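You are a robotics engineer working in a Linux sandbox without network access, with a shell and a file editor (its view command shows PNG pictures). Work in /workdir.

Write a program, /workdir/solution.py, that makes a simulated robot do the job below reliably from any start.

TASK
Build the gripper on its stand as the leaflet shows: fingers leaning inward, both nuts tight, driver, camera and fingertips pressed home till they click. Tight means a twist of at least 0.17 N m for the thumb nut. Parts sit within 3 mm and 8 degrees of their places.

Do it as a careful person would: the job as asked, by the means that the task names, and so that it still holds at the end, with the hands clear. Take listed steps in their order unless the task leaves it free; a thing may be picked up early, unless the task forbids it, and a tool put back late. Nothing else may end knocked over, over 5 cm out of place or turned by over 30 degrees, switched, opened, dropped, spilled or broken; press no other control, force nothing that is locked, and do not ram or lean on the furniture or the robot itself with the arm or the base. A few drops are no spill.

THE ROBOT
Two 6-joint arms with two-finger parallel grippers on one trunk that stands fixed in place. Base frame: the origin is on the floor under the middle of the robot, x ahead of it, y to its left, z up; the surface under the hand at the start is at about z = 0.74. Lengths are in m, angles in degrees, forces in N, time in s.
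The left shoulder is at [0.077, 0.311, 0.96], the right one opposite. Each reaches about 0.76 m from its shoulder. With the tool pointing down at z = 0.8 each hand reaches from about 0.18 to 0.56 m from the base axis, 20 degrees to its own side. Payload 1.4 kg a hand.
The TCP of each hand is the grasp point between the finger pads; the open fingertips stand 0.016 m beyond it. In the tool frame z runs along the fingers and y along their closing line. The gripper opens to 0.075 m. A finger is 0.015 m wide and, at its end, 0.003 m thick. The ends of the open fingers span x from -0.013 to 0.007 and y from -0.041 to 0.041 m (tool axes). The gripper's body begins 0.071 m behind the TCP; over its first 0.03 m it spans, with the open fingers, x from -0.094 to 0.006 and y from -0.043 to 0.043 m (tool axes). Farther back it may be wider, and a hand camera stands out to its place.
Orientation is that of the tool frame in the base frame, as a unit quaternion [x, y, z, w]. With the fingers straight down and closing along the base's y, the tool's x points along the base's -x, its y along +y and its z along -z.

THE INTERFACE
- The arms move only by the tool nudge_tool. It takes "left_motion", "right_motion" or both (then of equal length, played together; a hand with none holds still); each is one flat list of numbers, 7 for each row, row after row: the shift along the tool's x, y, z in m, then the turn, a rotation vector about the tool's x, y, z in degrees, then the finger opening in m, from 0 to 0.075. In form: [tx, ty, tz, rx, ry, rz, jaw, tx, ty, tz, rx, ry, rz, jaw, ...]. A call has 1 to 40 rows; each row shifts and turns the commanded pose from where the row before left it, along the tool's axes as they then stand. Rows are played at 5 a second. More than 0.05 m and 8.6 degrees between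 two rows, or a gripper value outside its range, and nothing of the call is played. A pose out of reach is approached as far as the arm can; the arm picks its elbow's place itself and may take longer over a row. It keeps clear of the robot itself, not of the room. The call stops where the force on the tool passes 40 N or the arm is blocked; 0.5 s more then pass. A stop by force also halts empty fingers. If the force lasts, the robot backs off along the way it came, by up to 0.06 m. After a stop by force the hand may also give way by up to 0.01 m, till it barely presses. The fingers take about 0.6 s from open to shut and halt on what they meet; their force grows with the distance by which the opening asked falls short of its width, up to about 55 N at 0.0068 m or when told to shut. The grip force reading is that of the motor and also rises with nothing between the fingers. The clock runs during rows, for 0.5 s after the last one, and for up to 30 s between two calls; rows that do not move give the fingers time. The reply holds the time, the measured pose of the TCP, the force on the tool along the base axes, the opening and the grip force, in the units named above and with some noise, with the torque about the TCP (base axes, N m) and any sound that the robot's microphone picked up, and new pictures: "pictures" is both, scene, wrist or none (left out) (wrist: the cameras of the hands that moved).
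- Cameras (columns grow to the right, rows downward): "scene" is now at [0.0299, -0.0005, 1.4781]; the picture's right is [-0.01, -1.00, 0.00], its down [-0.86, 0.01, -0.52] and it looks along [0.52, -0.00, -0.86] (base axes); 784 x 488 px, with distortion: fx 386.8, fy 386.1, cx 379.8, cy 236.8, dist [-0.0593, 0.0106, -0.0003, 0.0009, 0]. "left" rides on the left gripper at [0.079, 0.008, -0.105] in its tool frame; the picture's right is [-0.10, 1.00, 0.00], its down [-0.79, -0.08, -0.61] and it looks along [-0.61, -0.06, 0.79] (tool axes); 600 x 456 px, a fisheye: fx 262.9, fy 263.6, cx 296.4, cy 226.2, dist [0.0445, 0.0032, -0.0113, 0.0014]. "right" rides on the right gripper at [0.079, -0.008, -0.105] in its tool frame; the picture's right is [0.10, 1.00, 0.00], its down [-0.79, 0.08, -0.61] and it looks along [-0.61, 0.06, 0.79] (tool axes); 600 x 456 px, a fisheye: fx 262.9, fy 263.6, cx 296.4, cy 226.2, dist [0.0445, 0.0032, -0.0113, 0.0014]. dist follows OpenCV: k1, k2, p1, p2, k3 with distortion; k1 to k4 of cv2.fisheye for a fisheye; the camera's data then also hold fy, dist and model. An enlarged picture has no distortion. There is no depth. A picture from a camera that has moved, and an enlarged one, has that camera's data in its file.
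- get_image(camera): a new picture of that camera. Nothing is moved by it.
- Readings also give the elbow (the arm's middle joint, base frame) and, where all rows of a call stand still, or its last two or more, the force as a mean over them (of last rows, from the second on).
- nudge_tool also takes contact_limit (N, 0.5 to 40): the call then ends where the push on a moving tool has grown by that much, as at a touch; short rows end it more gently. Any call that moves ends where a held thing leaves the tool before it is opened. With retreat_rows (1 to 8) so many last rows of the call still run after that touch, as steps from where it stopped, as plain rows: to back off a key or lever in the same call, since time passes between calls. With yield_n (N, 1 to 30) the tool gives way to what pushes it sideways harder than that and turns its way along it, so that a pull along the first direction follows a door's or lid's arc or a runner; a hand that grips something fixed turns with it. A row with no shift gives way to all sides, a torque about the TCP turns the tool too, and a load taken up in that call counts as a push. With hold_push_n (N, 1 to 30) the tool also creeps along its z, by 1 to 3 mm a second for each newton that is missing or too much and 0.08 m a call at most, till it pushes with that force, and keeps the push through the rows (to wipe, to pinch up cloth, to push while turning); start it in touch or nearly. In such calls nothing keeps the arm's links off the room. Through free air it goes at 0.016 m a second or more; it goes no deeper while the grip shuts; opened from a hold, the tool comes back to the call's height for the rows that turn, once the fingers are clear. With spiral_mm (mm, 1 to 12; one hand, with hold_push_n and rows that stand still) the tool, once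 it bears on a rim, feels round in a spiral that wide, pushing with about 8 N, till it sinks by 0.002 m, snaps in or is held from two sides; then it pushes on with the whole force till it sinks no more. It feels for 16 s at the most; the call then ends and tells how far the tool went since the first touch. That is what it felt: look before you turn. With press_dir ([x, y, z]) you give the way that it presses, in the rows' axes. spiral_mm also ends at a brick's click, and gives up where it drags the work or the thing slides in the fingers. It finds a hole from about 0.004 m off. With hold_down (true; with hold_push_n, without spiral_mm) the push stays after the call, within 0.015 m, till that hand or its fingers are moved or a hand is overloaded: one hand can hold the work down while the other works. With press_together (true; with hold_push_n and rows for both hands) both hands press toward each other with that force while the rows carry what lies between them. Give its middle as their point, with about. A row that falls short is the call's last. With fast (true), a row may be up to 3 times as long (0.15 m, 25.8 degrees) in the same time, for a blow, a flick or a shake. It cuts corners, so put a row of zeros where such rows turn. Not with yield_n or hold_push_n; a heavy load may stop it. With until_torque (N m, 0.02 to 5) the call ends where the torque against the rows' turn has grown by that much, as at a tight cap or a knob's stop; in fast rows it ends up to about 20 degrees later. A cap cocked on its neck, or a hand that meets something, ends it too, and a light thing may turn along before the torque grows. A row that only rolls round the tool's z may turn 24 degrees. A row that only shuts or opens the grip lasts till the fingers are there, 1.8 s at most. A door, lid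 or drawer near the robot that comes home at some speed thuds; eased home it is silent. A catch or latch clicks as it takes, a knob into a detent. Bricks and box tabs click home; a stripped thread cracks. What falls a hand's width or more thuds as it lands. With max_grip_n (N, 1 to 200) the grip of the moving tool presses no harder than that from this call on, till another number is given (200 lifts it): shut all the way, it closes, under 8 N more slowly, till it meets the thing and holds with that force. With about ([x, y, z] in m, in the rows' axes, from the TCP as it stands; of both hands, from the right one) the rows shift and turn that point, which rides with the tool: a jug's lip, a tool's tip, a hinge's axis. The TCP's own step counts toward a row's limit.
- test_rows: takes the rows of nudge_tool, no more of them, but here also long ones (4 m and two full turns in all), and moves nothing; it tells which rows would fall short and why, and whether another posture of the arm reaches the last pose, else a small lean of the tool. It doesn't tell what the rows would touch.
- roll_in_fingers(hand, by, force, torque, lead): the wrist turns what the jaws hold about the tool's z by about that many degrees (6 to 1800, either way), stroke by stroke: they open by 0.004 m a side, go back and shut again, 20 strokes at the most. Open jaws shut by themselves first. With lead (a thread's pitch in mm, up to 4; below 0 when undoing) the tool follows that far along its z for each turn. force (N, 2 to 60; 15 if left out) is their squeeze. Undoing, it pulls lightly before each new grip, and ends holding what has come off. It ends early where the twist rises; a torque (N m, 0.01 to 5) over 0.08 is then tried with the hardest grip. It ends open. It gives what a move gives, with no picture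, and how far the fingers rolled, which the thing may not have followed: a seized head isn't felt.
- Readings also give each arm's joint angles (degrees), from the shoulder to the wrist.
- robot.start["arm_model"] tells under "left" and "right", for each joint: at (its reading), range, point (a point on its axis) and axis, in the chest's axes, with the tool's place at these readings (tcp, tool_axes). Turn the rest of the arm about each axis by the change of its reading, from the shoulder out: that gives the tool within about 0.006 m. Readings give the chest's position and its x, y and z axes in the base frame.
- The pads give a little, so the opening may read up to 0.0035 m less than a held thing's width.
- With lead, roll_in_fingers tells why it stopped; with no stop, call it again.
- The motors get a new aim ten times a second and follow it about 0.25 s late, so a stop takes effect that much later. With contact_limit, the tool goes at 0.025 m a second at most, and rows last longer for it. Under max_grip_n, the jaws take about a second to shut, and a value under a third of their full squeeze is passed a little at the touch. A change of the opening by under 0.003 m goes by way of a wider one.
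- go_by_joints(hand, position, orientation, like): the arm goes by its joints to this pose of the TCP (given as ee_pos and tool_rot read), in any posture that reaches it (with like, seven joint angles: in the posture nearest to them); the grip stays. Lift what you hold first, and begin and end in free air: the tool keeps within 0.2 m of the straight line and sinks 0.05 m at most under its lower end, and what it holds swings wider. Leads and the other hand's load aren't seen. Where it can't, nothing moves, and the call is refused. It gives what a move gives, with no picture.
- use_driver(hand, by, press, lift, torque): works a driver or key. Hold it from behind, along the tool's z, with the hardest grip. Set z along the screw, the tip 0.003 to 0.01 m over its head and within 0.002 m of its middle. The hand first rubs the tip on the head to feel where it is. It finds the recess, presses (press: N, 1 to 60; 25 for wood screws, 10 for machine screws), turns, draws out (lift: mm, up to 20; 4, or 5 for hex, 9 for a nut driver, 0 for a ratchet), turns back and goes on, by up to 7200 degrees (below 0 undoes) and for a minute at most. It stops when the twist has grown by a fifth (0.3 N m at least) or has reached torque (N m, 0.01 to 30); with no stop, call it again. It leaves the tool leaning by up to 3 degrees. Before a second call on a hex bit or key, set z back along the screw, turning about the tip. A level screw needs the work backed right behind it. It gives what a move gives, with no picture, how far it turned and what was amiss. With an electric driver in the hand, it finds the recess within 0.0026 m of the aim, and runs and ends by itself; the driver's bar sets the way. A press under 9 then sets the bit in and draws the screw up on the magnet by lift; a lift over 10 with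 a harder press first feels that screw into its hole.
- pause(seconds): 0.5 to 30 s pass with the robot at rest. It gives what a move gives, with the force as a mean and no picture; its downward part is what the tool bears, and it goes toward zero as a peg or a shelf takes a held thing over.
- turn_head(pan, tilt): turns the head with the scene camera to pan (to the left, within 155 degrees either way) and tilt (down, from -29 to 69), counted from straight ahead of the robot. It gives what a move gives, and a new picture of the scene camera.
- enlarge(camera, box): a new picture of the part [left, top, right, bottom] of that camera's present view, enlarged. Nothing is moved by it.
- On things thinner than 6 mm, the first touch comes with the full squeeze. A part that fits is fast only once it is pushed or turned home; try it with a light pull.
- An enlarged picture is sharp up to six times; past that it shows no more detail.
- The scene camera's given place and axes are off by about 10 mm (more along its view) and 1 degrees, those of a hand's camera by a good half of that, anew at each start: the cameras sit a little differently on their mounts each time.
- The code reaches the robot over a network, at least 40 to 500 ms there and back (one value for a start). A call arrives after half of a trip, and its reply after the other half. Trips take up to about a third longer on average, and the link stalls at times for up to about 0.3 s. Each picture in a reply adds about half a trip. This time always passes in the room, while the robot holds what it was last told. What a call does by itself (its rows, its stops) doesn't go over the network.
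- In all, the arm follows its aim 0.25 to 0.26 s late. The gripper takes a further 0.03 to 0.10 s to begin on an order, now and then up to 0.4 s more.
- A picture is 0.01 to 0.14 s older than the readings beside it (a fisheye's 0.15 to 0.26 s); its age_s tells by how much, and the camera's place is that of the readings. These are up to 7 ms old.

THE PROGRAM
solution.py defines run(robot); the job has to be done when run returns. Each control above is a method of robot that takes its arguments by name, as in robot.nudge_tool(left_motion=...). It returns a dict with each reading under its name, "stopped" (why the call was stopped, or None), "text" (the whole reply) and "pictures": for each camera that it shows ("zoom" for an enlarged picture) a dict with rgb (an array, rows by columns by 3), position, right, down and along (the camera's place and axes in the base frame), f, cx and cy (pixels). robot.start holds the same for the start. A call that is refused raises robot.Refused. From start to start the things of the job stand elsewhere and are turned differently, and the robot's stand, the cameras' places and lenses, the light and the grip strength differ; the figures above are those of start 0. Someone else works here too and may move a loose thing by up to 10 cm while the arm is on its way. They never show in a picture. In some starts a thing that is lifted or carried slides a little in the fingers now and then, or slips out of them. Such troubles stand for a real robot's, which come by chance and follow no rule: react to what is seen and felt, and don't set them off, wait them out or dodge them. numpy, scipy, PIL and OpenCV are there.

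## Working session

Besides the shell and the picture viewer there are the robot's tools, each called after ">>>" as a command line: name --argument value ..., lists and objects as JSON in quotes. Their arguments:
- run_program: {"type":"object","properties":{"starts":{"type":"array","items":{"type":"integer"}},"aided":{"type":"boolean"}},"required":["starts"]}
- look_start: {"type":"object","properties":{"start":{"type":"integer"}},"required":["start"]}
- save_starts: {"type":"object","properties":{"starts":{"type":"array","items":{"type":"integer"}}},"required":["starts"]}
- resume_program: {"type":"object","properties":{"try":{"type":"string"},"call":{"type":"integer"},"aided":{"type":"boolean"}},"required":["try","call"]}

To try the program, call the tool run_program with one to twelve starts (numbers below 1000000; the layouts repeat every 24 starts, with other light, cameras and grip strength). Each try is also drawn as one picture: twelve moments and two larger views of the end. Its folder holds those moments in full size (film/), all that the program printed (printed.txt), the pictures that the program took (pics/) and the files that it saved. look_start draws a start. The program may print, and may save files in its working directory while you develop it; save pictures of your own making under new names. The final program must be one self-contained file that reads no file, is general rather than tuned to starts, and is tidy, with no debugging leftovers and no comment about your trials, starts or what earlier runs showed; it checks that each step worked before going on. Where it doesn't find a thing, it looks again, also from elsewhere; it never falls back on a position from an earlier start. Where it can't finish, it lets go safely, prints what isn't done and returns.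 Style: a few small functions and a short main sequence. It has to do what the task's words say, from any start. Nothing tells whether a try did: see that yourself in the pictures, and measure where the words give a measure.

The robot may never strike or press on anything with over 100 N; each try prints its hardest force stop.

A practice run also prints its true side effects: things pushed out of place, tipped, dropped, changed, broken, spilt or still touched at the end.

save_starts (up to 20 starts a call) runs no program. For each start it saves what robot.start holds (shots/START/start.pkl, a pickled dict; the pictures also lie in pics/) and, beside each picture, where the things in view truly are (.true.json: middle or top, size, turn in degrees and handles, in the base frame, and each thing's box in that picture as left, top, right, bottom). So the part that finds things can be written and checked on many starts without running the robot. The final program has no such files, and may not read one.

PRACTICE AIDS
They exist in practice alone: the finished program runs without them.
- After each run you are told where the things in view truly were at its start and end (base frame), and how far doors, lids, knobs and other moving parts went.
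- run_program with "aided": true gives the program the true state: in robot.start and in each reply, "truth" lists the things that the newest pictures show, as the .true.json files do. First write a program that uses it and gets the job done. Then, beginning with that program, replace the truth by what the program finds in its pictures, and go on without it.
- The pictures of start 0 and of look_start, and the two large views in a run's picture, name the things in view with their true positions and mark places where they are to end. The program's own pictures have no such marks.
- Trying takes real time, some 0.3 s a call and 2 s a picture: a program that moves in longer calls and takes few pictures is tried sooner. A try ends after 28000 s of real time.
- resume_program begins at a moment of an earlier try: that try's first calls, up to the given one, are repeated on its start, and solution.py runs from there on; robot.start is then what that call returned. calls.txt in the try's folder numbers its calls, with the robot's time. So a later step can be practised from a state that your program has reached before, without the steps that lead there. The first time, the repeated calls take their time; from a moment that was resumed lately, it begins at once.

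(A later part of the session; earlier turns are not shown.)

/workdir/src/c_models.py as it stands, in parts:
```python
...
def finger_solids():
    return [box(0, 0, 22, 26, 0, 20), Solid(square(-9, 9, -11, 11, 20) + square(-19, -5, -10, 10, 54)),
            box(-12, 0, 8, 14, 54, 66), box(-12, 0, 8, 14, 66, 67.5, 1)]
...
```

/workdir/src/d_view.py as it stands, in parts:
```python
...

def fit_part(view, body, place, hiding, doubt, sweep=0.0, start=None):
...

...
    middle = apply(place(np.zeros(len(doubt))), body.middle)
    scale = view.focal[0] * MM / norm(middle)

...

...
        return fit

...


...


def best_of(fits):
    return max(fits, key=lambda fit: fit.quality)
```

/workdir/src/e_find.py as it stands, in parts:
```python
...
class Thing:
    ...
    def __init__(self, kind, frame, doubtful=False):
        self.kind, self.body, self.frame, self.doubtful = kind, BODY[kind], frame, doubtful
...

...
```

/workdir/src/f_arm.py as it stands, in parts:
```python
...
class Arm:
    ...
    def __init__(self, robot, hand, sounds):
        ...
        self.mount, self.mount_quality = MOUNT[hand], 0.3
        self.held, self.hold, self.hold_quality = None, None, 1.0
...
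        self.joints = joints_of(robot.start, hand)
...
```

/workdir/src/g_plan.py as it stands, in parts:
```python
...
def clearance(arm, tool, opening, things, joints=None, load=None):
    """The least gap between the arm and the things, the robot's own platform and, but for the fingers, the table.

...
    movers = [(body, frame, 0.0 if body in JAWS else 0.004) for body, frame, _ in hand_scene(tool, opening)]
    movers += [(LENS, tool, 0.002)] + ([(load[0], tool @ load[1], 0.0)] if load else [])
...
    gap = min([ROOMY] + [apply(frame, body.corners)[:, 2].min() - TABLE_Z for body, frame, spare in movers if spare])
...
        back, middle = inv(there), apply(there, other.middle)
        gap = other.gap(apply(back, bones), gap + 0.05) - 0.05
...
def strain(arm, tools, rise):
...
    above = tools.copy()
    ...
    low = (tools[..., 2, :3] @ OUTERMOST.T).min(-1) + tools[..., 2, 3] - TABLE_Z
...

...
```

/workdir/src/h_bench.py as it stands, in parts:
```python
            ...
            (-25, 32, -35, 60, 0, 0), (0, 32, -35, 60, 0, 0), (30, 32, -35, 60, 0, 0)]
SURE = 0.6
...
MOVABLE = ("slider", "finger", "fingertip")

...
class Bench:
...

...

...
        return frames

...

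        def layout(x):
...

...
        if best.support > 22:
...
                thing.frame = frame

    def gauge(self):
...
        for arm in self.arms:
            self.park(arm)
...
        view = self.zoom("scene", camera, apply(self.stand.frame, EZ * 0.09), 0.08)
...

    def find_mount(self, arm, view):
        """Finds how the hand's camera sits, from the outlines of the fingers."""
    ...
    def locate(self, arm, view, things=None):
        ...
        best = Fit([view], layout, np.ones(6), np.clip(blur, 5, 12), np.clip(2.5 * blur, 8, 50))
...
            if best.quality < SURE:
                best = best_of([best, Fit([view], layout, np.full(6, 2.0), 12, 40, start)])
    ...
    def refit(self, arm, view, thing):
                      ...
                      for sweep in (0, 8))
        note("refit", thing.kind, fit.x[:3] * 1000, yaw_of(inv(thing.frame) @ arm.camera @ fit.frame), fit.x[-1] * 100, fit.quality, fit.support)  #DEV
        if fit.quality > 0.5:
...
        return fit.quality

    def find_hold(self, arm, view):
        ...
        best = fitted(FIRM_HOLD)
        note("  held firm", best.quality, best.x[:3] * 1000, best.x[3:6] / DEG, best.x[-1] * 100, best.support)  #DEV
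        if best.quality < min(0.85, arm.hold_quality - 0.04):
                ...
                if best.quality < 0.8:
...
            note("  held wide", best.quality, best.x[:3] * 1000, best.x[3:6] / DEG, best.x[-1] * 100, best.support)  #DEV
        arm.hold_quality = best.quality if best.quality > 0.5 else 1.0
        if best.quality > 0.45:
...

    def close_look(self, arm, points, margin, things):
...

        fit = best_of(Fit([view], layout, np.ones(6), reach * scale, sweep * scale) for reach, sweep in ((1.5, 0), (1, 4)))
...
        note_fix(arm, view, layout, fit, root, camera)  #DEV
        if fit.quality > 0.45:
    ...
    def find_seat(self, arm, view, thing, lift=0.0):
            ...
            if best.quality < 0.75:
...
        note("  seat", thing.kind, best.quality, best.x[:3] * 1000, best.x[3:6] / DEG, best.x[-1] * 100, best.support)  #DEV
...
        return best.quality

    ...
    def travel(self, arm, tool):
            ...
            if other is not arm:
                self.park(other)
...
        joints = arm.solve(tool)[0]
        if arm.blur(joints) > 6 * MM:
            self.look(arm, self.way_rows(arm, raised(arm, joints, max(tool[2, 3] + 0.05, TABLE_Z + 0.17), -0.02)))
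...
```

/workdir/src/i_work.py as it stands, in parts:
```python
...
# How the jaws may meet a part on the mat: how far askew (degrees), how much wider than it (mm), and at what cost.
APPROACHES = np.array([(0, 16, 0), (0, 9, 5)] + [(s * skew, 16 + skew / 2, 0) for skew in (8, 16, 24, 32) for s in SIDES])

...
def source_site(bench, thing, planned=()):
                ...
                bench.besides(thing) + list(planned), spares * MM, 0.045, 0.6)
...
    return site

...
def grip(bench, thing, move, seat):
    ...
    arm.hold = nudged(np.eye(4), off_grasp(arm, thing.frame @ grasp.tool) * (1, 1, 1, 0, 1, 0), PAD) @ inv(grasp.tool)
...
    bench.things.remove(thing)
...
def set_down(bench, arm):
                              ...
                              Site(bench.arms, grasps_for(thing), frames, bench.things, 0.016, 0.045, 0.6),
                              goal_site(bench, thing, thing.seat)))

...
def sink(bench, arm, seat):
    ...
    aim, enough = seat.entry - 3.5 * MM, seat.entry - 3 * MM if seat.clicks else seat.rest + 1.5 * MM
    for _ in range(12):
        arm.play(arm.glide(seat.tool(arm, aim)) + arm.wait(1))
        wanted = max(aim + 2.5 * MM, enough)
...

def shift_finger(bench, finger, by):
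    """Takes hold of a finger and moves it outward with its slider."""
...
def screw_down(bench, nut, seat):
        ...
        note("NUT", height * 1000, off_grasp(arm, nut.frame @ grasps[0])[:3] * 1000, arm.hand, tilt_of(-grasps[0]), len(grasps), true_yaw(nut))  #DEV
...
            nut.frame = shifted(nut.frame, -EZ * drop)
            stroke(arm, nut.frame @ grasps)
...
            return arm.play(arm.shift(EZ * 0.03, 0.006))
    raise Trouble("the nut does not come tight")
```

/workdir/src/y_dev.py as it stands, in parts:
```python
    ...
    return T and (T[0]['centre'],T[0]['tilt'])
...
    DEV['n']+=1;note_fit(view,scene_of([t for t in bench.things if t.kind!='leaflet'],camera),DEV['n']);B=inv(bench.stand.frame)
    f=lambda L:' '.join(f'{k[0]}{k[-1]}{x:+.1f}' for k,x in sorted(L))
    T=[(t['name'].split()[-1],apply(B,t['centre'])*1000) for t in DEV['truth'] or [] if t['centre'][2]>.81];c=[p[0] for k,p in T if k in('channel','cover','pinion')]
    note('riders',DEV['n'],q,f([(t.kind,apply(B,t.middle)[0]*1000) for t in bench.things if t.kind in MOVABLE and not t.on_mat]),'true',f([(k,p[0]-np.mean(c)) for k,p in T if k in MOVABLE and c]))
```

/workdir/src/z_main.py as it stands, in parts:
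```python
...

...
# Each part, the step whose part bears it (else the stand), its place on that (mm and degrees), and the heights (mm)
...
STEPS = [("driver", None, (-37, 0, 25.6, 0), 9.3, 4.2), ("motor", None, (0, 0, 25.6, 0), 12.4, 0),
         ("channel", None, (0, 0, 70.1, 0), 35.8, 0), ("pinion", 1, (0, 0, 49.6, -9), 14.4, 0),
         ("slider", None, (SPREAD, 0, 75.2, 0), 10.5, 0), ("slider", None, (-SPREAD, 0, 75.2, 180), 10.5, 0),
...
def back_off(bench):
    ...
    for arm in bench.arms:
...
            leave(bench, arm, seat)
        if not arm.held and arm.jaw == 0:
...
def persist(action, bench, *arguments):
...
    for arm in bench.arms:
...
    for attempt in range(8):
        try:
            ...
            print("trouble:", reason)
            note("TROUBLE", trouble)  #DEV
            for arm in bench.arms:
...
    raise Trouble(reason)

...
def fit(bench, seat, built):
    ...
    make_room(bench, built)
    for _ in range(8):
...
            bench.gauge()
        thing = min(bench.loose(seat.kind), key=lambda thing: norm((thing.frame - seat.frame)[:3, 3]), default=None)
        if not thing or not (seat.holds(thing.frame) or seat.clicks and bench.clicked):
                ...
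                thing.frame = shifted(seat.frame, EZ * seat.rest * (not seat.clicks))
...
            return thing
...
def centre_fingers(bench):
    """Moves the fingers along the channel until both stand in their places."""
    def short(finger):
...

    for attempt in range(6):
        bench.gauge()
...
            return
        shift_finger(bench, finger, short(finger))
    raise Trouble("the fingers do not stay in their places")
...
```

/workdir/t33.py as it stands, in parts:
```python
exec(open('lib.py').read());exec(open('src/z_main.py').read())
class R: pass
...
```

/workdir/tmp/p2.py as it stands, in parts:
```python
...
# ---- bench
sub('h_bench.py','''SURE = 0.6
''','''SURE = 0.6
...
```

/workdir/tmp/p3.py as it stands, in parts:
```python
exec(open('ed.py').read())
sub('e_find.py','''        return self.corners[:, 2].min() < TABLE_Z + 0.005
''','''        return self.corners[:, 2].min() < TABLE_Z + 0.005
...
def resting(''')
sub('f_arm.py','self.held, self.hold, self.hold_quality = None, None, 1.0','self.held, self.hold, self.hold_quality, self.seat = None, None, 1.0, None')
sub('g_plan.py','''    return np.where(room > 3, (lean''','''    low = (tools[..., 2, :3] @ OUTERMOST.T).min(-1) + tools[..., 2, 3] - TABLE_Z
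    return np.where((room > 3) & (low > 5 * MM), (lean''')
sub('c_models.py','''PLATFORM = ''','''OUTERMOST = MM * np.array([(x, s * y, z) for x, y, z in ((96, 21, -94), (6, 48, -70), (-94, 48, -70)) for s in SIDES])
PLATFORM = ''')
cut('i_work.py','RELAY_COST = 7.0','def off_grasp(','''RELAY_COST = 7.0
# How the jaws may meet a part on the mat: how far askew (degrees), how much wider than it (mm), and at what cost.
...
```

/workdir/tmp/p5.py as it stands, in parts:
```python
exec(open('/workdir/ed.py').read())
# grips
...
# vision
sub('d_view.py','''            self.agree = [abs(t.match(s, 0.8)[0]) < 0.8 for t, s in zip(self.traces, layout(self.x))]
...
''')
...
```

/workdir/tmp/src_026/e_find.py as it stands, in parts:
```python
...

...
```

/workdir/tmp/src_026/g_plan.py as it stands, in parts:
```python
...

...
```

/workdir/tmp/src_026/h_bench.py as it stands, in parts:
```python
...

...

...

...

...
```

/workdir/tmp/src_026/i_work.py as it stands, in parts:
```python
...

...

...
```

```bash
cd /workdir && rm -rf tmp/src_026 && cp -r src tmp/src_026 && cat > tmp/p1.py <<'EOF'
exec(open('/workdir/ed.py').read())
# 1 finger model
sub('c_models.py','box(0, 0, 22, 26, 0, 19.6), Solid(square(-8.9, 10.95, -10.9, 10.9, 19.6)','box(0, 0, 22, 26, 0, 20), Solid(square(-9, 9, -11, 11, 20)')
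# 9 pinion spin, fit.frame
cut('d_view.py','def fit_part(','def best_of(','''def fit_part(view, body, place, hiding, doubt, sweep=0.0, start=None):
    """Fits one body, whose pose in the camera is place(x), looking up to sweep (mm) aside. That pose is the fit's frame.

    Two more numbers take up a turn of the pinion's teeth, and errors in size, which would else be taken for distance."""
    middle = apply(place(np.zeros(len(doubt))), body.middle)
    scale = view.focal[0] * MM / norm(middle)

    def fitted(spin):
        def frame(x):
            return place(x) @ flat(0, 0, 0, spin * (1 + x[-2]))

        fit = Fit([view], lambda x: [[(body, shifted(frame(x), middle * x[-1]), True)] + hiding],
                  [*doubt, 0.5, 0.15 * MM / body.radius], max(4, (0.8 + sweep / 12) * scale), sweep * scale,
                  start and (*start, 0, 0))
        fit.frame = frame(fit.x)
        return fit

    plain = fitted(0)
    if body is BODY["pinion"] and plain.quality < 0.7:
        return better(plain, best_of(map(fitted, (7, -7, 15, -15))))
    return plain


def better(first, second):
    """The first fit, unless the second is clearly better."""
    return second if second.quality > first.quality + 0.05 and second.support > first.support + 6 else first


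''')
sub('h_bench.py','''            thing.frame = slid(thing.frame, fit.x)
        return fit.quality''','''            thing.frame = arm.camera @ fit.frame
        return fit.quality''')
sub('h_bench.py','fit.x[3] / DEG, fit.x[4] * 100, fit.quality)','yaw_of(inv(thing.frame) @ arm.camera @ fit.frame), fit.x[-1] * 100, fit.quality, fit.support)')
sub('h_bench.py','''                    fit = fitted(SLID_HOLD, 9, tilt)
                    best = fit if fit.quality > best.quality + 0.05 else best
''','''                    best = better(best, fitted(SLID_HOLD, 9, tilt))
''')
sub('h_bench.py','best.x[6] * 100)','best.x[-1] * 100, best.support)')
sub('h_bench.py','arm.hold = nudged(np.eye(4), best.x, PAD) @ arm.hold','arm.hold = arm.mount @ best.frame')
# 2 bearer
sub('h_bench.py','''                fit = fitted(MOVED_IN_SEAT, 8 + 2 * lift / MM, tilt)
                best = fit if fit.quality > best.quality + 0.05 else best
''','''                best = better(best, fitted(MOVED_IN_SEAT, 8 + 2 * lift / MM, tilt))
''')
sub('h_bench.py','''        if best.quality > 0.5:
            thing.frame = nudged(thing.frame, best.x)
''','''        if best.quality > 0.5 and (thing.loose or best.support > 20):
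            thing.frame = arm.camera @ best.frame
''')
# 3 gauge
cut('h_bench.py','    def riders(self):','    def find_mount(','''    def built(self, *kinds):
        return [thing for thing in self.things if not thing.loose and thing.kind in kinds]

    def stack(self, thing, frame):
        """The poses of a part in this pose and of the parts that are built onto it."""
        frames = {thing: frame}
        for other in self.built(*KIT):
            if other.seat.base is thing:
                frames.update(self.stack(other, frame @ other.seat.relative))
        return frames

    def find_slider(self, view, camera, slider):
        """Corrects the poses of a slider and of the parts on it, which move along the channel together."""
        def frames(x):
            return self.stack(slider, nudged(self.stand.frame @ slider.seat.relative, x, EZ * 0.028))

        def layout(x):
            return [[(thing.body, inv(camera) @ frame, True) for thing, frame in frames(x).items()] + hiding]

        hiding = scene_of([thing for thing in self.things if thing not in frames(np.zeros(6))], camera, False)
        best = max((Fit([view], layout, MOVED_IN_SEAT, 4, start=(shift * MM, 0, 0, 0, lean * DEG, 0))
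                    for shift in np.arange(-9, 10, 1.5) for lean in (0, -3)), key=lambda fit: fit.support)
        note("  gauge", best.quality, best.support, best.x[:3] * 1000, best.x[3:6] / DEG)  #DEV
        if best.support > 22:
            for thing, frame in frames(best.x).items():
                thing.frame = frame

    def gauge(self):
        """Measures with the head where the sliders have got to."""
        for arm in self.arms:
            self.park(arm)
        camera, fixed = self.survey(), self.built("stand", *set(KIT).difference(MOVABLE))
        hiding = scene_of([thing for thing in self.things if thing not in fixed], camera, False)
        view = self.zoom("scene", camera, apply(self.stand.frame, EZ * 0.09), 0.08)
        fit = Fit([view], lambda x: [scene_of(fixed, nudged(camera, x)) + hiding], [0.005] * 3 + [0.3 * DEG] * 3, 6, 15)
        for slider in self.built("slider") if fit.quality > 0.45 else ():
            self.find_slider(view, nudged(camera, fit.x), slider)
        note_riders(self, view, nudged(camera, fit.x), fit.quality)  #DEV

''')
sub('y_dev.py','def note_riders(bench,view,camera):','def note_riders(bench,view,camera,q):')
sub('y_dev.py',"note('! riders',DEV['n'],f([(t.kind,apply(B,t.middle)[0]*1000) for t in bench.riders()])","note('riders',DEV['n'],q,f([(t.kind,apply(B,t.middle)[0]*1000) for t in bench.things if t.kind in MOVABLE and not t.on_mat])")
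sub('e_find.py','''        self.loose, self.stays_in_reach = kind not in ("stand", "leaflet"), False''','''        self.loose, self.stays_in_reach, self.seat = kind not in ("stand", "leaflet"), False, None''')
sub('f_arm.py','''        self.held, self.hold, self.hold_quality, self.seat = None, None, 1.0, None
        self.base, self.lag = np.zeros(3), np.zeros(6)''','''        self.held, self.hold, self.hold_quality = None, None, 1.0
        self.base, self.lag, self.target, self.mishaps = np.zeros(3), np.zeros(6), None, []''')
sub('i_work.py','arm.held, arm.hold_quality, arm.seat = thing, 1.0, seat','arm.held, arm.hold_quality, thing.seat = thing, 1.0, seat')
sub('i_work.py','goal_site(bench, thing, arm.seat)','goal_site(bench, thing, thing.seat)')
sub('z_main.py','''        if arm.held and (arm.seat.holds(arm.load) or arm.seat.clicks and bench.clicked):
            leave(bench, arm, arm.seat)''','''        seat = arm.held and arm.held.seat
        if seat and (seat.holds(arm.load) or seat.clicks and bench.clicked):
            leave(bench, arm, seat)''')
sub('z_main.py','''    for _ in range(8):
        thing = min(''','''    for _ in range(8):
        if bench.built("slider"):
            bench.gauge()
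        thing = min(''')
sub('z_main.py','''            if seat.kind in ("slider", "cover", "finger"):
                bench.gauge()
''','')
sub('z_main.py','thing.loose = False','thing.loose, thing.seat = False, seat')
# 4 centring
sub('z_main.py','''# The sliders go this far from the middle (mm): a little outward of their places, as the fingers lean inward in their play.
SPREAD = 36.2''','''# How far from the middle the sliders' posts and the fingers' middles go (mm). The fingers lean inward in their play.
SPREAD, FINGER_SPREAD = 36.7, 30.7''')
sub('z_main.py','49.6, -6.3)','49.6, -9)')
cut('z_main.py','    def short(finger):','        shift_finger(','''    def short(finger):
        return FINGER_SPREAD * MM - abs(apply(inv(bench.stand.frame), finger.middle)[0])

    for attempt in range(6):
        bench.gauge()
        finger = max(bench.built("finger"), key=lambda thing: abs(short(thing)))
        if abs(short(finger)) < (0.7 + 0.1 * attempt) * MM:
            return
''')
sub('i_work.py','''    for _ in range(8):
        arm.play(arm.shift(outward * (0.6 * by + np.sign(by) * 0.4 * MM), 0.7 * MM) + arm.wait(2))''','''    for _ in range(12):
        arm.play(arm.shift(outward * (np.clip(by, -3 * MM, 3 * MM) + np.sign(by) * 0.8 * MM), 0.7 * MM) + arm.wait(2))''')
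# 5 close look, nut
sub('h_bench.py','''        fit = best_of(Fit([view], layout, np.ones(6), reach * scale, sweep * scale) for reach, sweep in ((1.5, 0), (1, 4)))
''','''        fit = best_of(Fit([view], layout, np.ones(6), reach * scale, sweep * scale) for reach, sweep in ((1.5, 0), (1, 4)))
        for start in GUESSES[:10]:
            if fit.quality < 0.5:
                fit = better(fit, Fit([view], layout, np.full(6, 2.0), 2 * scale, 7 * scale, start))
''')
sub('h_bench.py','''        for start in np.random.default_rng(0).normal(size=(14, 6)) * np.linspace(1, 3, 14)[:, None]:
''','''        for start in GUESSES:
''')
sub('h_bench.py','''SURE = 0.6
''','''SURE = 0.6
GUESSES = np.random.default_rng(0).normal(size=(14, 6)) * np.linspace(1, 3, 14)[:, None]
''')
cut('i_work.py','        if height > 0.3 * MM + drop:','    raise Trouble("the nut does not come tight")','''        light = int(np.clip((height - 0.25 * MM) / drop, 0, 6))
        for _ in range(light):
            nut.frame = shifted(nut.frame, -EZ * drop)
            stroke(arm, nut.frame @ grasps)
        forced += drop * (not light)
        if height - light * drop < 2.5 * MM and stroke(arm, nut.frame @ grasps, TIGHT) or forced > 2.5 * LEAD:
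            return arm.play(arm.shift(EZ * 0.03, 0.006))
''')
# 6 skew
sub('i_work.py','(s * skew, 16 + skew / 2, skew / 5)','(s * skew, 16 + skew / 2, 0)')
sub('i_work.py','''    site.cost += costs + np.outer([300 * norm(grasp.point[:2]) ** 2 for grasp in site.grasps], abs(skews))
''','''    jamming = np.outer([grasp.width / 0.08 for grasp in site.grasps], abs(skews))
    swinging = np.outer([300 * norm(grasp.point[:2]) ** 2 for grasp in site.grasps], abs(skews))
    site.cost += costs + swinging + np.where(jamming > 7, np.inf, jamming)
''')
# 7 mishaps
sub('g_plan.py','''    """A cost for working at these poses and that far above them: infinite out of reach."""''','''    """A cost for working at these poses and that far above them: more near a mishap, infinite out of reach."""''')
sub('g_plan.py','''    return np.where((room > 3) & (low > 5 * MM), (lean / 25) ** 2 + (np.maximum(12 - room, 0) / 4) ** 2, np.inf)''','''    cost = (lean / 25) ** 2 + (np.maximum(12 - room, 0) / 4) ** 2
    for mishap in arm.mishaps:
        cost = cost + 4 * np.exp(-(((tools - mishap) / (0.5, 0.5, 0.5, 0.1)) ** 2).sum((-1, -2)))
    return np.where((room > 3) & (low > 5 * MM), cost, np.inf)''')
sub('h_bench.py','''                self.park(other)
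        joints = arm.solve(tool)[0]
''','''                self.park(other)
            other.target = tool if other is arm else None
        joints = arm.solve(tool)[0]
''')
sub('z_main.py','''    """Does an action until it succeeds, beginning anew after each trouble."""
''','''    """Does an action until it succeeds, beginning anew after each trouble, if it can in another way."""
    for arm in bench.arms:
        arm.target, arm.mishaps = None, []
''')
sub('z_main.py','''            note("TROUBLE", trouble)  #DEV
''','''            note("TROUBLE", trouble)  #DEV
            for arm in bench.arms:
                if arm.target is not None:
                    arm.mishaps.append(arm.target)
''')
# 8 platform
cut('g_plan.py','    elbow, wrist, hub =','        back, middle = inv(there)','''    frames = links(arm.hand, arm.solve(tool)[0] if joints is None else joints)
    bones = np.vstack([np.linspace(frames[2][:3, 3], frames[3][:3, 3], 7), frames[4][:3, 3]])
    platforms = [(PLATFORM, pose(arm.base), 0.012), (PLATFORM, tool @ inv(frames[-1]), 0.009)]
    gap = min([ROOMY] + [apply(frame, body.corners)[:, 2].min() - TABLE_Z for body, frame, spare in movers if spare])
    for other, there, shy in [(t.body, t.frame, 0.0) for t in things] + platforms:
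''')
sub('g_plan.py','''    """The least gap between the arm and the things, the robot's own platform and, but for the fingers, the table."""''','''    """The least gap between the arm and the things, the robot's own platform and, but for the fingers, the table.

    The platform counts both where it is and where the robot, going by its readings, takes it to be."""''')
EOF
python tmp/p1.py && ./mk.sh && grep -n "riders\|arm.seat" src/*.py | cut -c1-120; cat t33.py | head -40
```

```text
2160 solution.py
src/h_bench.py:159:        note_riders(self, view, nudged(camera, fit.x), fit.quality)  #DEV
src/y_dev.py:66:def note_riders(bench,view,camera,q):
src/y_dev.py:70:    note('riders',DEV['n'],q,f([(t.kind,apply(B,t.middle)[0]*1000) for t in bench.things if t.kind in MO
exec(open('lib.py').read());exec(open('src/z_main.py').read())
class R: pass
def heads(run):
    out=[]
    for f in sorted(glob.glob(f'runs/{run}/pics/*_zoom.json'),key=lambda f:int(f.split('/')[-1].split('_')[0])):
        j=json.load(open(f))
        if j['position'][2]>1.3: out.append(f[:-5]+'.png')
    return out
if __name__=='__main__':
  data=[]
  for run,ck,k in (('026_start55','11',-4),('026_start55','14',-3)):
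    bench,built=dev_load(glob.glob(f'runs/{run}/ck_{ck}_*')[0],R());v=View(loadpic(heads(run)[k]))
    fixed=[t for t in bench.things if t.kind!='leaflet' and not t.loose and t.kind not in MOVABLE];cam=v.told@bench.head_error
    f=Fit([v],lambda x:[scene_of(fixed,nudged(cam,x))+scene_of(bench.riders(),cam,False)],[.005]*3+[.3*DEG]*3,6,15);cam=nudged(cam,f.x);print(f.quality)
    data.append((bench,v,cam))
  def test(kind,body,doubt):
    return np.array([best_of(fit_part(v,body,lambda x:inv(cam)@nudged(t.frame,x),scene_of(b.besides(t),cam,False),doubt,0,(s*MM,0,0,0,0,0)) for s in (-1.5,0,1.5)).quality for b,v,cam in data for t in b.things if t.kind==kind])
  for x0,x1,z,y in ((-8.9,10.95,19.6,10.9),(-8.9,10,19.6,10.9),(-9,9,19.6,11),(-9,9,20,11),(-10,10,19.6,11),(-9.5,9.5,19.6,11),(-8,9,19.6,11),(-9,8.5,19.6,11)):
    print(x0,x1,z,y,test('finger',Body([box(0, 0, 22, 26, 0, z), Solid(square(x0, x1, -y, y, z) + square(-19, -5, -10, 10, 54)),box(-12, 0, 8, 14, 54, 66), box(-12, 0, 8, 14, 66, 67.5, 1)]),MOVED_IN_SEAT))
  for c,l in ((36.5,30.9),(36.5,30),(36.5,29.4),(36,30),(37,30),(36.5,31.8)):
    print(c,l,test('cover',Body([box(0, 0, 150, 56, 0, 7.9), *(box(s * c, 0, l, 17.4, 0, 7.9, hole=True) for s in SIDES),*(rod(x, 0, r, 0, 7.9, hole=True) for x, r in ((-66, 3.4), (0, 7.2), (66, 3.4)))]),PLAY_IN_SEAT))
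```

```bash
cd /workdir && cat >> src/y_dev.py <<'EOF'
def dev_upgrade(bench,built):
    for t in bench.things:
        for k,v in dict(seat=None,doubtful=False,stays_in_reach=True).items(): t.__dict__.setdefault(k,v)
    for i,t in enumerate(built): t.seat=seat_of(STEPS[i],bench.stand,built[:i])
    for a in bench.arms: a.target,a.mishaps=None,[]
    bench.__dict__.setdefault('untouched',False)
EOF
cat lib.py | head; cat > t34.py <<'EOF'
exec(open('t33.py').read().split("if __name__")[0])
import time
for run in ('026_start55','026_start49','026_start53'):
    H=heads(run);nums=[int(h.split('/')[-1].split('_')[0]) for h in H]
    L=[l for l in open(f'runs/{run}/out.txt') if '! riders' in l]
    print(run,len(H),len(L),nums[-14:],[l.split()[0] for l in L],sorted(int(f.split('_')[-1][:-4]) for f in glob.glob(f'runs/{run}/ck_*')))
EOF
python t34.py
```

```text
import json,os,pickle,sys,time,glob
for _f in sorted(glob.glob('/workdir/src/[a-y]_*.py')): exec(compile(open(_f).read(),_f,'exec'))
np.set_printoptions(precision=2,suppress=True,linewidth=200)
D=np.radians(1)
_s=open('/workdir/pm.py').read();exec(_s[_s.index('def draw'):_s.index('def tool_of')])
def truthpose(t):
    n=t['name'].split()[-1];T=flat(*t['centre'],t['yaw'])@pose(-BODY[n].middle);T[2,3]=t['foot_top_z'][0];return n,T
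def loadpic(f):
    j=json.load(open(f[:-4]+'.json'));j['rgb']=cv2.imread(f)[...,::-1];return j
def widefix(view,things,camera,own,n=40,sd=(.02,3)):
026_start55 23 8 [17, 18, 19, 20, 21, 23, 171, 201, 228, 633, 651, 714, 739, 763] ['[142', '[170', '[195', '[579', '[597', '[660', '[685', '[709'] [20, 43, 62, 89, 113, 142, 170, 195, 339, 559, 579, 597, 617, 638, 657]
026_start49 33 16 [303, 546, 577, 653, 657, 680, 697, 723, 728, 733, 738, 743, 748, 753] ['[186', '[231', '[266', '[498', '[528', '[603', '[607', '[630', '[647', '[673', '[678', '[683', '[688', '[693', '[698', '[703'] [20, 43, 65, 103, 161, 186, 231, 266, 362, 473, 498, 528, 548, 583, 600]
026_start53 24 5 [18, 19, 20, 22, 23, 159, 165, 196, 261, 868, 1034, 1089, 1104, 1120] ['[129', '[163', '[224', '[805', '[969'] [20, 43, 64, 86, 108, 129, 163, 224, 456, 785, 805, 969, 991, 1010]
```

```bash
cd /workdir && cat > t34.py <<'EOF'
exec(open('t33.py').read().split("if __name__")[0])
import time
for run in ('026_start55','026_start49','026_start53'):
    H=heads(run)
    L=[l for l in open(f'runs/{run}/out.txt') if '! riders' in l]
    H=[h for h in H if int(h.split('/')[-1].split('_')[0])>100]
    cks=sorted((int(f.split('_')[-1][:-4]),f) for f in glob.glob(f'runs/{run}/ck_*'))
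    # picture number -> call
    G=[]
    for h in H:
        v=View(loadpic(h));b,_=dev_load(cks[0][1],R());p=v.project(apply(inv(v.told@b.head_error),apply(b.stand.frame,EZ*.09)))
        if abs(p-np.array([v.width,v.height])/2).max()<25: G.append(h)
    print(run,len(G),len(L))
    for h,l in list(zip(G,L))[:11]:
        n=int(l.split()[0][1:]);ck=[f for c,f in cks if c>=n] or [cks[-1][1]]
        bench,built=dev_load(ck[0],R());dev_upgrade(bench,built);v=View(loadpic(h));cam=v.told@bench.head_error
        fixed=bench.built("stand", *set(KIT).difference(MOVABLE));hid=scene_of([t for t in bench.things if t not in fixed],cam,False)
        f=Fit([v],lambda x:[scene_of(fixed,nudged(cam,x))+hid],[.005]*3+[.3*DEG]*3,6,15);cam=nudged(cam,f.x)
        t0=time.time();DEV['calls']=n
        for s in bench.built('slider'): bench.find_slider(v,cam,s)
        B=inv(bench.stand.frame)
        print('   ',round(f.quality,2),round(time.time()-t0,1),' '.join(f'{k[0]}{k[-1]}{x:+.1f}' for k,x in sorted((t.kind,apply(B,t.middle)[0]*1000) for t in bench.built(*MOVABLE))),l[l.index('true'):].strip())
EOF
python t34.py 2>&1 | cut -c1-170
```

```text
026_start55 8 8
[142 0s] gauge 0.90 196.90 [-0.18 -0.49 -0.01] [ 0.33 -0.02 0.17]
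    0.75 0.9 sr+17.5 true sr+18.0
[170 0s] gauge 0.90 200.55 [-0.33 -0.26 -0.01] [ 0.23 -0.12 -0.62]
[170 0s] gauge 0.94 166.65 [-0.54 -0.38 0.01] [-0.16 -0.14 -0.21]
    0.77 1.9 sr-17.2 sr+17.4 true sr-16.5 sr+17.5
[195 0s] gauge 0.89 75.60 [-0.3 -0.37 -0.01] [ 0.86 -0.06 -0.49]
[195 0s] gauge 0.86 60.85 [-0.16 0.42 -0.01] [-0.43 0.13 0.1 ]
    0.81 1.7 sr-17.5 sr+17.4 true sr-17.3 sr+17.7
[579 0s] gauge 0.89 178.40 [-0.96 -0.88 0. ] [-0.02 -0.04 -0.9 ]
[579 0s] gauge 0.86 59.85 [-0.12 0.41 -0.01] [-0.39 0.15 0.15]
    0.81 2.2 fr+31.7 sr-17.6 sr+16.8 true fr+31.7 sr-17.3 sr+17.7
[597 0s] gauge 0.89 178.40 [-0.94 -0.87 0. ] [-0.02 -0.02 -0.91]
[597 0s] gauge 0.89 171.95 [-0.38 0.26 0.01] [ 0.16 -0.23 0.12]
    0.8 2.6 fr-32.2 fr+31.8 sr-17.4 sr+16.8 true fr-31.3 fr+31.7 sr-16.3 sr+17.7
[660 0s] gauge 0.74 120.60 [-0.24 -0.12 0.01] [-0.09 -3.81 -0.87]
[660 0s] gauge 0.77 134.15 [-0.29 0.35 0.01] [ 0.03 -1.3 0.59]
    0.8 3.0 fr-31.8 fr+30.7 fp-23.0 fp+20.5 sr-17.7 sr+18.2 true fr-31.3 fr+30.7 fp-22.3 fp+20.7 sr+17.7
[685 0s] gauge 0.82 153.45 [1.13 0.64 0.02] [-0.12 -2.55 -1.62]
[685 0s] gauge 0.91 187.60 [-0.53 0.26 0.01] [ 0.01 -3.83 0.3 ]
    0.79 3.1 fr-30.4 fr+32.6 fp-20.2 fp+23.2 sr-17.9 sr+19.3 true fr-30.3 fr+32.7 fp-19.3 fp+23.7 sr+19.7
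[709 0s] gauge 0.76 129.60 [-1.18 0.7 0.03] [-0.28 -3.84 -0.71]
[709 0s] gauge 0.94 202.15 [-0.58 0.22 0.01] [ 0.01 -4.03 0.3 ]
    0.8 3.5 fr-30.2 fr+29.7 fp-19.9 fp+19.5 sr-17.9 sr+17.3 true fr-29.3 fr+29.7 fp-19.3 fp+19.7 sr+16.7
026_start49 16 16
[186 0s] gauge 0.88 194.40 [0.43 0.38 0. ] [ 0.34 -0.36 -0.47]
    0.76 0.9 sr+18.2 true sr+17.5
[231 0s] gauge 0.89 191.15 [-4.48 0.73 0.01] [ 0.32 -0.12 -0.16]
[231 0s] gauge 0.91 155.45 [-4.67 -0.7 0.01] [-0.75 -0.06 0.05]
    0.71 1.8 sr-13.0 sr+13.2 true sr-13.0 sr+13.0
[266 0s] gauge 0.93 76.45 [-4.11 0.34 0.01] [ 0.05 -0.06 -0.2 ]
[266 0s] gauge 0.89 67.05 [-4.69 -0.26 0.01] [ 0.49 -0.19 0.2 ]
    0.78 1.6 sr-13.0 sr+13.6 true sr-12.7 sr+13.3
[498 0s] gauge 0.86 163.25 [-4.57 0.26 0.02] [-0.29 -0.05 -1.08]
[498 0s] gauge 0.85 58.95 [-4.65 -0.37 0.01] [-0.11 0.02 0.17]
    0.74 2.1 fr+28.1 sr-13.0 sr+13.1 true fr+28.3 sr-12.7 sr+13.3
[528 0s] gauge 0.85 160.90 [-4.2 0.19 0.02] [-0.36 -0. -1.51]
[528 0s] gauge 0.92 171.40 [-3.34 -0.18 0.02] [ 0.38 -0.11 -0.47]
    0.75 2.8 fr-29.3 fr+28.5 sr-14.4 sr+13.5 true fr-29.7 fr+28.3 sr-14.7 sr+14.3
[603 0s] gauge 0.84 159.30 [-3.37 0.37 0.02] [-0.25 -3.97 -1.53]
[603 0s] gauge 0.68 93.05 [-2.12 -0.53 0.02] [ 0.58 -3.89 -0.58]
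    0.76 3.3 fr-28.8 fr+27.5 fp-18.5 fp+17.2 sr-16.3 sr+15.1 true fr-28.7 fr+27.3 fp-18.7 fp+17.3 sr+14.3
[607 0s] gauge 0.85 161.95 [-3.36 0.37 0.02] [-0.25 -3.97 -1.54]
[607 0s] gauge 0.80 145.05 [-2.15 -0.95 0.03] [ 0.18 -3.86 -0.45]
    0.76 3.2 fr-28.8 fr+27.5 fp-18.5 fp+17.2 sr-16.3 sr+15.1 true fr-28.7 fr+27.3 fp-18.7 fp+17.3 sr+14.3
[630 0s] gauge 0.85 170.20 [-0.43 0.87 0.03] [-0.43 -2.18 -0.32]
[630 0s] gauge 0.85 164.60 [-2.13 -1. 0.04] [ 0.27 -3.96 -0.26]
    0.75 3.2 fr-28.7 fr+31.3 fp-18.4 fp+22.0 sr-16.3 sr+17.7 true fr-28.7 fr+31.3 fp-18.7 fp+22.3 sr+17.3
[647 0s] gauge 0.78 139.30 [-0.66 1. 0.04] [-0.44 -4.1 -0.16]
[647 0s] gauge 0.83 155.15 [ 1. -0.71 0.03] [ 0.37 -4. -0.31]
    0.74 3.1 fr-31.8 fr+30.1 fp-21.5 fp+19.8 sr-19.5 sr+17.8 true fr-31.3 fr+30.7 fp-21.3 fp+19.7 sr+17.7
[673 0s] gauge 0.76 131.50 [2.79 0.73 0.03] [-0.43 -3.97 -1.45]
[673 0s] gauge 0.91 186.40 [ 5.8 -0.8 0.03] [ 0.59 -4.02 -0.59]
    0.74 3.2 fr-36.6 fr+33.7 fp-26.3 fp+23.4 sr-24.3 sr+21.3 true fr-36.3 fr+33.7 fp-26.3 fp+23.7 sr+20.7
[678 0s] gauge 0.78 140.40 [2.82 0.73 0.03] [-0.41 -4.01 -1.55]
[678 0s] gauge 0.89 181.40 [ 5.8 -0.82 0.03] [ 0.57 -4.02 -0.57]
    0.74 3.2 fr-36.6 fr+33.7 fp-26.3 fp+23.3 sr-24.3 sr+21.3 true fr-36.3 fr+33.7 fp-26.3 fp+23.7 sr+20.7
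026_start53 5 5
[129 0s] gauge 0.89 180.30 [-1.05 0.25 0. ] [ 0.21 -0.1 -0.13]
    0.76 0.8 sr+16.7 true sr+17.0
[163 0s] gauge 0.90 183.40 [-1.38 0.26 -0. ] [ 0.13 -0.14 -0.48]
[163 0s] gauge 0.82 126.10 [-1.93 -0.1 -0.01] [-0.1 0.15 -0.41]
    0.8 1.6 sr-15.7 sr+16.3 true sr-16.0 sr+16.0
[224 0s] gauge 0.86 61.50 [-1.69 0.16 0. ] [ 0.28 -0.26 -0.45]
[224 0s] gauge 0.89 65.95 [-1.75 -0. 0. ] [0.07 0.2 0.23]
    0.8 1.5 sr-15.9 sr+16.1 true sr-16.3 sr+15.7
[805 0s] gauge 0.90 176.25 [-2.01 0.26 0.01] [-0.22 -0.09 -0.26]
[805 0s] gauge 0.89 66.05 [-1.97 -0.03 0. ] [0.12 0.04 0.31]
    0.79 2.1 fr+30.7 sr-15.7 sr+15.7 true fr+30.7 sr-16.3 sr+15.7
[969 0s] gauge 0.90 175.15 [-1.77 0.23 0.01] [-0.24 0. -0.46]
[969 0s] gauge 0.30 -57.25 [-3.12 -0.51 0.01] [ 0.18 -3.47 1.43]
    0.8 2.5 fr-14.9 fr+30.9 sr-0.4 sr+15.9 true fr-15.2 fr+30.7 sr-18.3 sr+15.7
```

```bash
cd /workdir && sed -i 's/36.7, 30.7/36.7, 30.9/' src/z_main.py && ./mk.sh && python -m pyflakes solution.py 2>&1 | head
```

```text
2166 solution.py
python3.13: No module named pyflakes
```

>>> run_program --starts '[53,57,12,13]' --aided true

```text
start 53: the program ran to its end; ended at 1774 s after 609 calls; force stops 0; side effects: none; picture: runs/027_start53/film.png
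truly, at the start (base frame, m): gear motor middle [0.63, 0.209, 0.772], turned -32.0 degrees; guide channel middle [0.35, 0.177, 0.748], turned 63.0 degrees; pinion middle [0.519, 0.13, 0.751], turned -3.0 degrees; slotted cover middle [0.329, -0.403, 0.744], turned -116.0 degrees; toothed slider middle [0.254, -0.025, 0.757], turned -13.0 degrees; gripper finger middle [0.446, -0.412, 0.774], turned 132.0 degrees; toothed slider middle [0.427, 0.356, 0.757], turned -80.0 degrees; gripper finger middle [0.542, -0.154, 0.774], turned 31.0 degrees; motor driver middle [0.557, -0.219, 0.756], turned 85.0 degrees; thumb nut middle [0.392, -0.517, 0.747], turned -48.0 degrees; rubber fingertip middle [0.402, 0.034, 0.753], turned 33.0 degrees; thumb nut middle [0.316, 0.055, 0.747], turned 137.0 degrees; rubber fingertip middle [0.533, -0.305, 0.753], turned 17.0 degrees; palm camera middle [0.537, -0.069, 0.754], turned -144.0 degrees
truly, at the end (base frame, m): gear motor middle [0.435, -0.1, 0.798], turned -64.0 degrees; guide channel middle [0.435, -0.1, 0.818], turned 90.0 degrees; pinion middle [0.436, -0.1, 0.826], turned -27.0 degrees; slotted cover middle [0.435, -0.101, 0.83], turned -90.0 degrees; toothed slider middle [0.436, -0.118, 0.833], turned -90.0 degrees; gripper finger middle [0.436, -0.131, 0.87], turned -90.0 degrees; gripper finger middle [0.436, -0.069, 0.87], turned 88.0 degrees; motor driver middle [0.435, -0.063, 0.783], turned -90.0 degrees; thumb nut middle [0.435, -0.034, 0.841], turned -26.0 degrees; rubber fingertip middle [0.435, -0.079, 0.903], turned 87.0 degrees; thumb nut middle [0.435, -0.166, 0.841], turned 22.0 degrees; rubber fingertip middle [0.436, -0.121, 0.903], turned 89.0 degrees; palm camera middle [0.389, -0.1, 0.799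], turned -91.0 degrees
The gripper is built.

start 57: the program ran to its end; ended at 1838 s after 624 calls; force stops 1, the hardest at 42 N; side effects: none; picture: runs/027_start57/film.png
truly, at the start (base frame, m): gear motor middle [0.564, 0.199, 0.772], turned -116.0 degrees; guide channel middle [0.32, 0.366, 0.748], turned -8.0 degrees; pinion middle [0.599, -0.051, 0.751], turned 91.0 degrees; slotted cover middle [0.416, -0.454, 0.744], turned -73.0 degrees; toothed slider middle [0.323, 0.177, 0.757], turned 158.0 degrees; gripper finger middle [0.525, -0.114, 0.774], turned -61.0 degrees; toothed slider middle [0.323, 0.079, 0.757], turned -88.0 degrees; gripper finger middle [0.286, -0.361, 0.774], turned -146.0 degrees; motor driver middle [0.331, 0.265, 0.756], turned -94.0 degrees; thumb nut middle [0.256, -0.204, 0.747], turned -7.0 degrees; rubber fingertip middle [0.372, -0.257, 0.753], turned 99.0 degrees; thumb nut middle [0.394, 0.059, 0.747], turned -1.0 degrees; rubber fingertip middle [0.504, -0.247, 0.753], turned 61.0 degrees; palm camera middle [0.313, -0.116, 0.754], turned -130.0 degrees
truly, at the end (base frame, m): gear motor middle [0.435, -0.1, 0.798], turned -162.0 degrees; guide channel middle [0.435, -0.1, 0.818], turned -90.0 degrees; pinion middle [0.435, -0.1, 0.826], turned -175.0 degrees; slotted cover middle [0.434, -0.1, 0.83], turned 90.0 degrees; gripper finger middle [0.435, -0.069, 0.87], turned 90.0 degrees; toothed slider middle [0.434, -0.119, 0.833], turned -90.0 degrees; gripper finger middle [0.434, -0.132, 0.87], turned -90.0 degrees; motor driver middle [0.435, -0.063, 0.783], turned 90.0 degrees; thumb nut middle [0.435, -0.166, 0.841], turned -37.0 degrees; rubber fingertip middle [0.435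, -0.079, 0.903], turned 90.0 degrees; thumb nut middle [0.435, -0.034, 0.841], turned -74.0 degrees; rubber fingertip middle [0.434, -0.121, 0.903], turned 90.0 degrees; palm camera middle [0.389, -0.1, 0.799], turned -90.0 degrees
trouble: stopped in row 1 (left hand): the force on the tool passed its limit at 42 N (the readings are from after the stop); the commanded pose is now the measured one
trouble: the channel is not where it was
trouble: the pinion is not where it was
The gripper is built.

start 12: the program ran to its end; ended at 1789 s after 657 calls; force stops 0; side effects: none; picture: runs/027_start12/film.png
truly, at the start (base frame, m): gear motor middle [0.592, -0.006, 0.772], turned -17.0 degrees; guide channel middle [0.335, 0.337, 0.748], turned -105.0 degrees; pinion middle [0.349, 0.124, 0.751], turned -9.0 degrees; slotted cover middle [0.365, -0.242, 0.744], turned 89.0 degrees; toothed slider middle [0.436, 0.202, 0.757], turned -176.0 degrees; gripper finger middle [0.525, -0.409, 0.774], turned 104.0 degrees; toothed slider middle [0.481, 0.311, 0.757], turned 48.0 degrees; gripper finger middle [0.447, -0.296, 0.774], turned 115.0 degrees; motor driver middle [0.306, 0.193, 0.756], turned -27.0 degrees; thumb nut middle [0.396, 0.103, 0.747], turned 52.0 degrees; rubber fingertip middle [0.514, -0.324, 0.753], turned -63.0 degrees; thumb nut middle [0.377, -0.1, 0.747], turned 120.0 degrees; rubber fingertip middle [0.493, -0.201, 0.753], turned 110.0 degrees; palm camera middle [0.484, 0.093, 0.754], turned -107.0 degrees
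truly, at the end (base frame, m): gear motor middle [0.485, -0.05, 0.798], turned -16.0 degrees; guide channel middle [0.485, -0.05, 0.818], turned 90.0 degrees; pinion middle [0.485, -0.05, 0.826], turned -30.0 degrees; slotted cover middle [0.485, -0.05, 0.83], turned 90.0 degrees; toothed slider middle [0.485, -0.068, 0.833], turned -90.0 degrees; gripper finger middle [0.485, -0.081, 0.87], turned -90.0 degrees; gripper finger middle [0.486, -0.019, 0.87], turned 90.0 degrees; motor driver middle [0.485, -0.013, 0.783], turned -91.0 degrees; thumb nut middle [0.485, 0.016, 0.841], turned -50.0 degrees; rubber fingertip middle [0.485, -0.029, 0.903], turned -91.0 degrees; thumb nut middle [0.485, -0.116, 0.841], turned -136.0 degrees; rubber fingertip middle [0.485, -0.071, 0.903], turned 89.0 degrees; palm camera middle [0.439, -0.05, 0.799], turned -90.0 degrees
The gripper is built.

start 13: the program ran to its end; ended at 1654 s after 567 calls; force stops 0; side effects: none; picture: runs/027_start13/film.png
truly, at the start (base frame, m): gear motor middle [0.269, 0.117, 0.772], turned 75.0 degrees; guide channel middle [0.257, 0.243, 0.748], turned 51.0 degrees; pinion middle [0.533, -0.077, 0.751], turned 151.0 degrees; slotted cover middle [0.43, -0.412, 0.744], turned -178.0 degrees; toothed slider middle [0.272, -0.078, 0.757], turned 85.0 degrees; gripper finger middle [0.294, -0.242, 0.774], turned -153.0 degrees; toothed slider middle [0.578, 0.175, 0.757], turned 175.0 degrees; gripper finger middle [0.412, -0.3, 0.774], turned 120.0 degrees; motor driver middle [0.488, 0.114, 0.756], turned 29.0 degrees; thumb nut middle [0.348, -0.534, 0.747], turned 49.0 degrees; rubber fingertip middle [0.508, -0.252, 0.753], turned -12.0 degrees;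 thumb nut middle [0.233, -0.311, 0.747], turned 138.0 degrees; rubber fingertip middle [0.303, -0.334, 0.753], turned 151.0 degrees; palm camera middle [0.404, 0.282, 0.754], turned -49.0 degrees
truly, at the end (base frame, m): gear motor middle [0.435, -0.1, 0.798], turned 50.0 degrees; guide channel middle [0.435, -0.1, 0.818], turned -90.0 degrees; pinion middle [0.435, -0.1, 0.826], turned -173.0 degrees; slotted cover middle [0.435, -0.1, 0.83], turned -90.0 degrees; toothed slider middle [0.435, -0.117, 0.833], turned -91.0 degrees; gripper finger middle [0.435, -0.13, 0.87], turned -91.0 degrees; gripper finger middle [0.435, -0.069, 0.87], turned 90.0 degrees; motor driver middle [0.435, -0.063, 0.783], turned -90.0 degrees; thumb nut middle [0.435, -0.034, 0.841], turned 84.0 degrees; rubber fingertip middle [0.435, -0.12, 0.903], turned 89.0 degrees; thumb nut middle [0.435, -0.166, 0.841], turned 112.0 degrees; rubber fingertip middle [0.435, -0.079, 0.903], turned 89.0 degrees; palm camera middle [0.389, -0.1, 0.799], turned -90.0 degrees
The gripper is built.
```

```bash
cd /workdir && python st.py 027 | cut -c1-1300
```

```text
027_start12 driL18:k1h3s1p1* motR34:k2h2s2 chalL38:k2h3s5 pinR0:k2h4s4w2 sliL42:k1h1s2 sliL26:k1h2s2w1 covR22:k2h3s7w6 nutR0:k1h3s1(S 0.5 0.4 6.4 1.4 -0.1 0.1)tttttttTT nutL22:k1h2s2(S -0.2 0.0 6.1 0.1 0.1 -0.0)ttttttTT finR22:k1h2s2w2 finR26:k1h2s2 fintR22:k1h4s2p5*(S 1.8 2.5 0.3 -2.4 1.3 -0.0) fintR26:k2h4s1p2* camL38:k1h5s1p1* END 1789s real 2008

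027_start13 driL22:k1h2s1p1* motR10:k1h1s2 chalL0:k1<64 ! down channel [300. 80.] 0> chalR10:k1h1s5w1 pinR0:k2h1s2 sliR0:k2h2s3w2 sliL30:k1h2s2 covR0:k1h2s3 nutR10:k1h2s2(S 0.2 0.1 6.3 0.2 -0.1 0.0)tttttttTT nutR10:k1h2s2(S -0.1 -0.4 6.2 -1.2 0.4 -0.0)ttttTT finR10:k1h2s3 finR18:k1h2s3 fintR10:k1h1s1p2*(S 1.1 1.7 2.3 -1.6 0.6 0.1) fintR18:k1h2s1p3*(S -2.2 -3.0 -0.0 1.9 -1.6 -0.2) camL38:k2h2s1p1* END 1652s real 1870

027_start53 driR0:k2h2s1p1* motL26:k1h5s2 chalR26:k2h2s5 pinL26:k1h4s2w2 sliR10:k1h2s2w1 sliL26:k1h2s2w1(S 1.6 -0.2 0.6 -0.2 -0.2 -0.5) covR0:k1h1s3 nutR10:k1h4s2(S 0.1 0.3 5.6 0.3 -0.1 0.0)ttTT nutR10:k2h2s2(S -0.1 0.2 6.1 -1.5 -0.0 -0.1)ttTT finR10:k1h3s3(S -0.1 -1.5 1.5 -3.8 0.9 -0.0) finR10:k1h1s3(S 1.2 1.5 1.7 -2.8 0.7 -0.2) finR10:k2h1s2w2(S 0.1 0.7 1.6 -0.6 -0.6 -0.4) finR18:k1h2s2 fintR10:k2h1s2p2* fintR22:k2h2s1p1*(S -1.6 -3.8 0.3 1.5 -2.8 -0.6) camL34:k2h2s1w2p1* shiR10:k2<585 ! left to go 0.86 [-8.1 -5.9 1. ]><587 ! left to go 0.77 [-3. -3.9 2.1]><589 ! left to go -0.61 [-6.3 -5.7 0.6]><591 ! left to go -0.65 [ 0.4 -0.3 2.9]><593 ! left to go -0.64 [3.9 2.1 6.2]><595 ! left to go -0.59 [4.5 4.1 4.5]><597 ! left to go -0.51 [4.6 2.9 5.1]><599 ! left to go -0.53 [5. 4.3 5.4]><601 ! left to go -0.47 [5.9 4.2 4.8]><603 ! left to go -0.47 [4.7 5.1 4.5]><605 ! left to go -0.43 [5. 5.5 5.1]> END 1773s real 2086

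027_start57 driL22:k2h2s2p1* motL26:k2h3s2 chalL38:k2<67 >> nudge_tool ['stopped in row 1 (left hand): the force on the tool passed its limit at 42 N (the readings are from after the stop><67  the force on the tool passed its limit at 42 N (the readings are from after the stop); the commanded pose is now the measured one><70 ! moved channel 38 to [358. 372.] tilt 0> chalL38:<73 TROUBLE the channel is not where it was><79 ! identify channel 0.77 [367.85 373.28 747.8 ] [0. 0. 1.] ([0.358, 0.372, 0.748], 0)> chalL34:k1h8s8w4 pinR30:<129 ! moved pinion 97 to [ 589. -147.] tilt 0><129 TROUBLE the pinion is not where it was><135 ! identify pinion 0.89 [ 589.66 -152.12 751. ] [0. 0. 1.] ([0.589, -0.147, 0.751], 0)> pinR22:k1h1s2 sliR10:k2h4s2w2 sliR22:k2h2s2w1 covR0:k2h3s3 nutR10:k2h2s2(S 0.5 -0.1 6.5 0.1 0.3 0.0)ttttttttTT nutR10:k2h2s2(S 0.3 -0.6 5.9 -1.5 0.9 0.2)ttttttTT finR0:k1h2s3 finR10:k1h2s3(tw-15) fintR10:k1h2s2p2* fintR18:k1h2s2p2* camL34:k2h1s1p1* END 1837s real 2015
```

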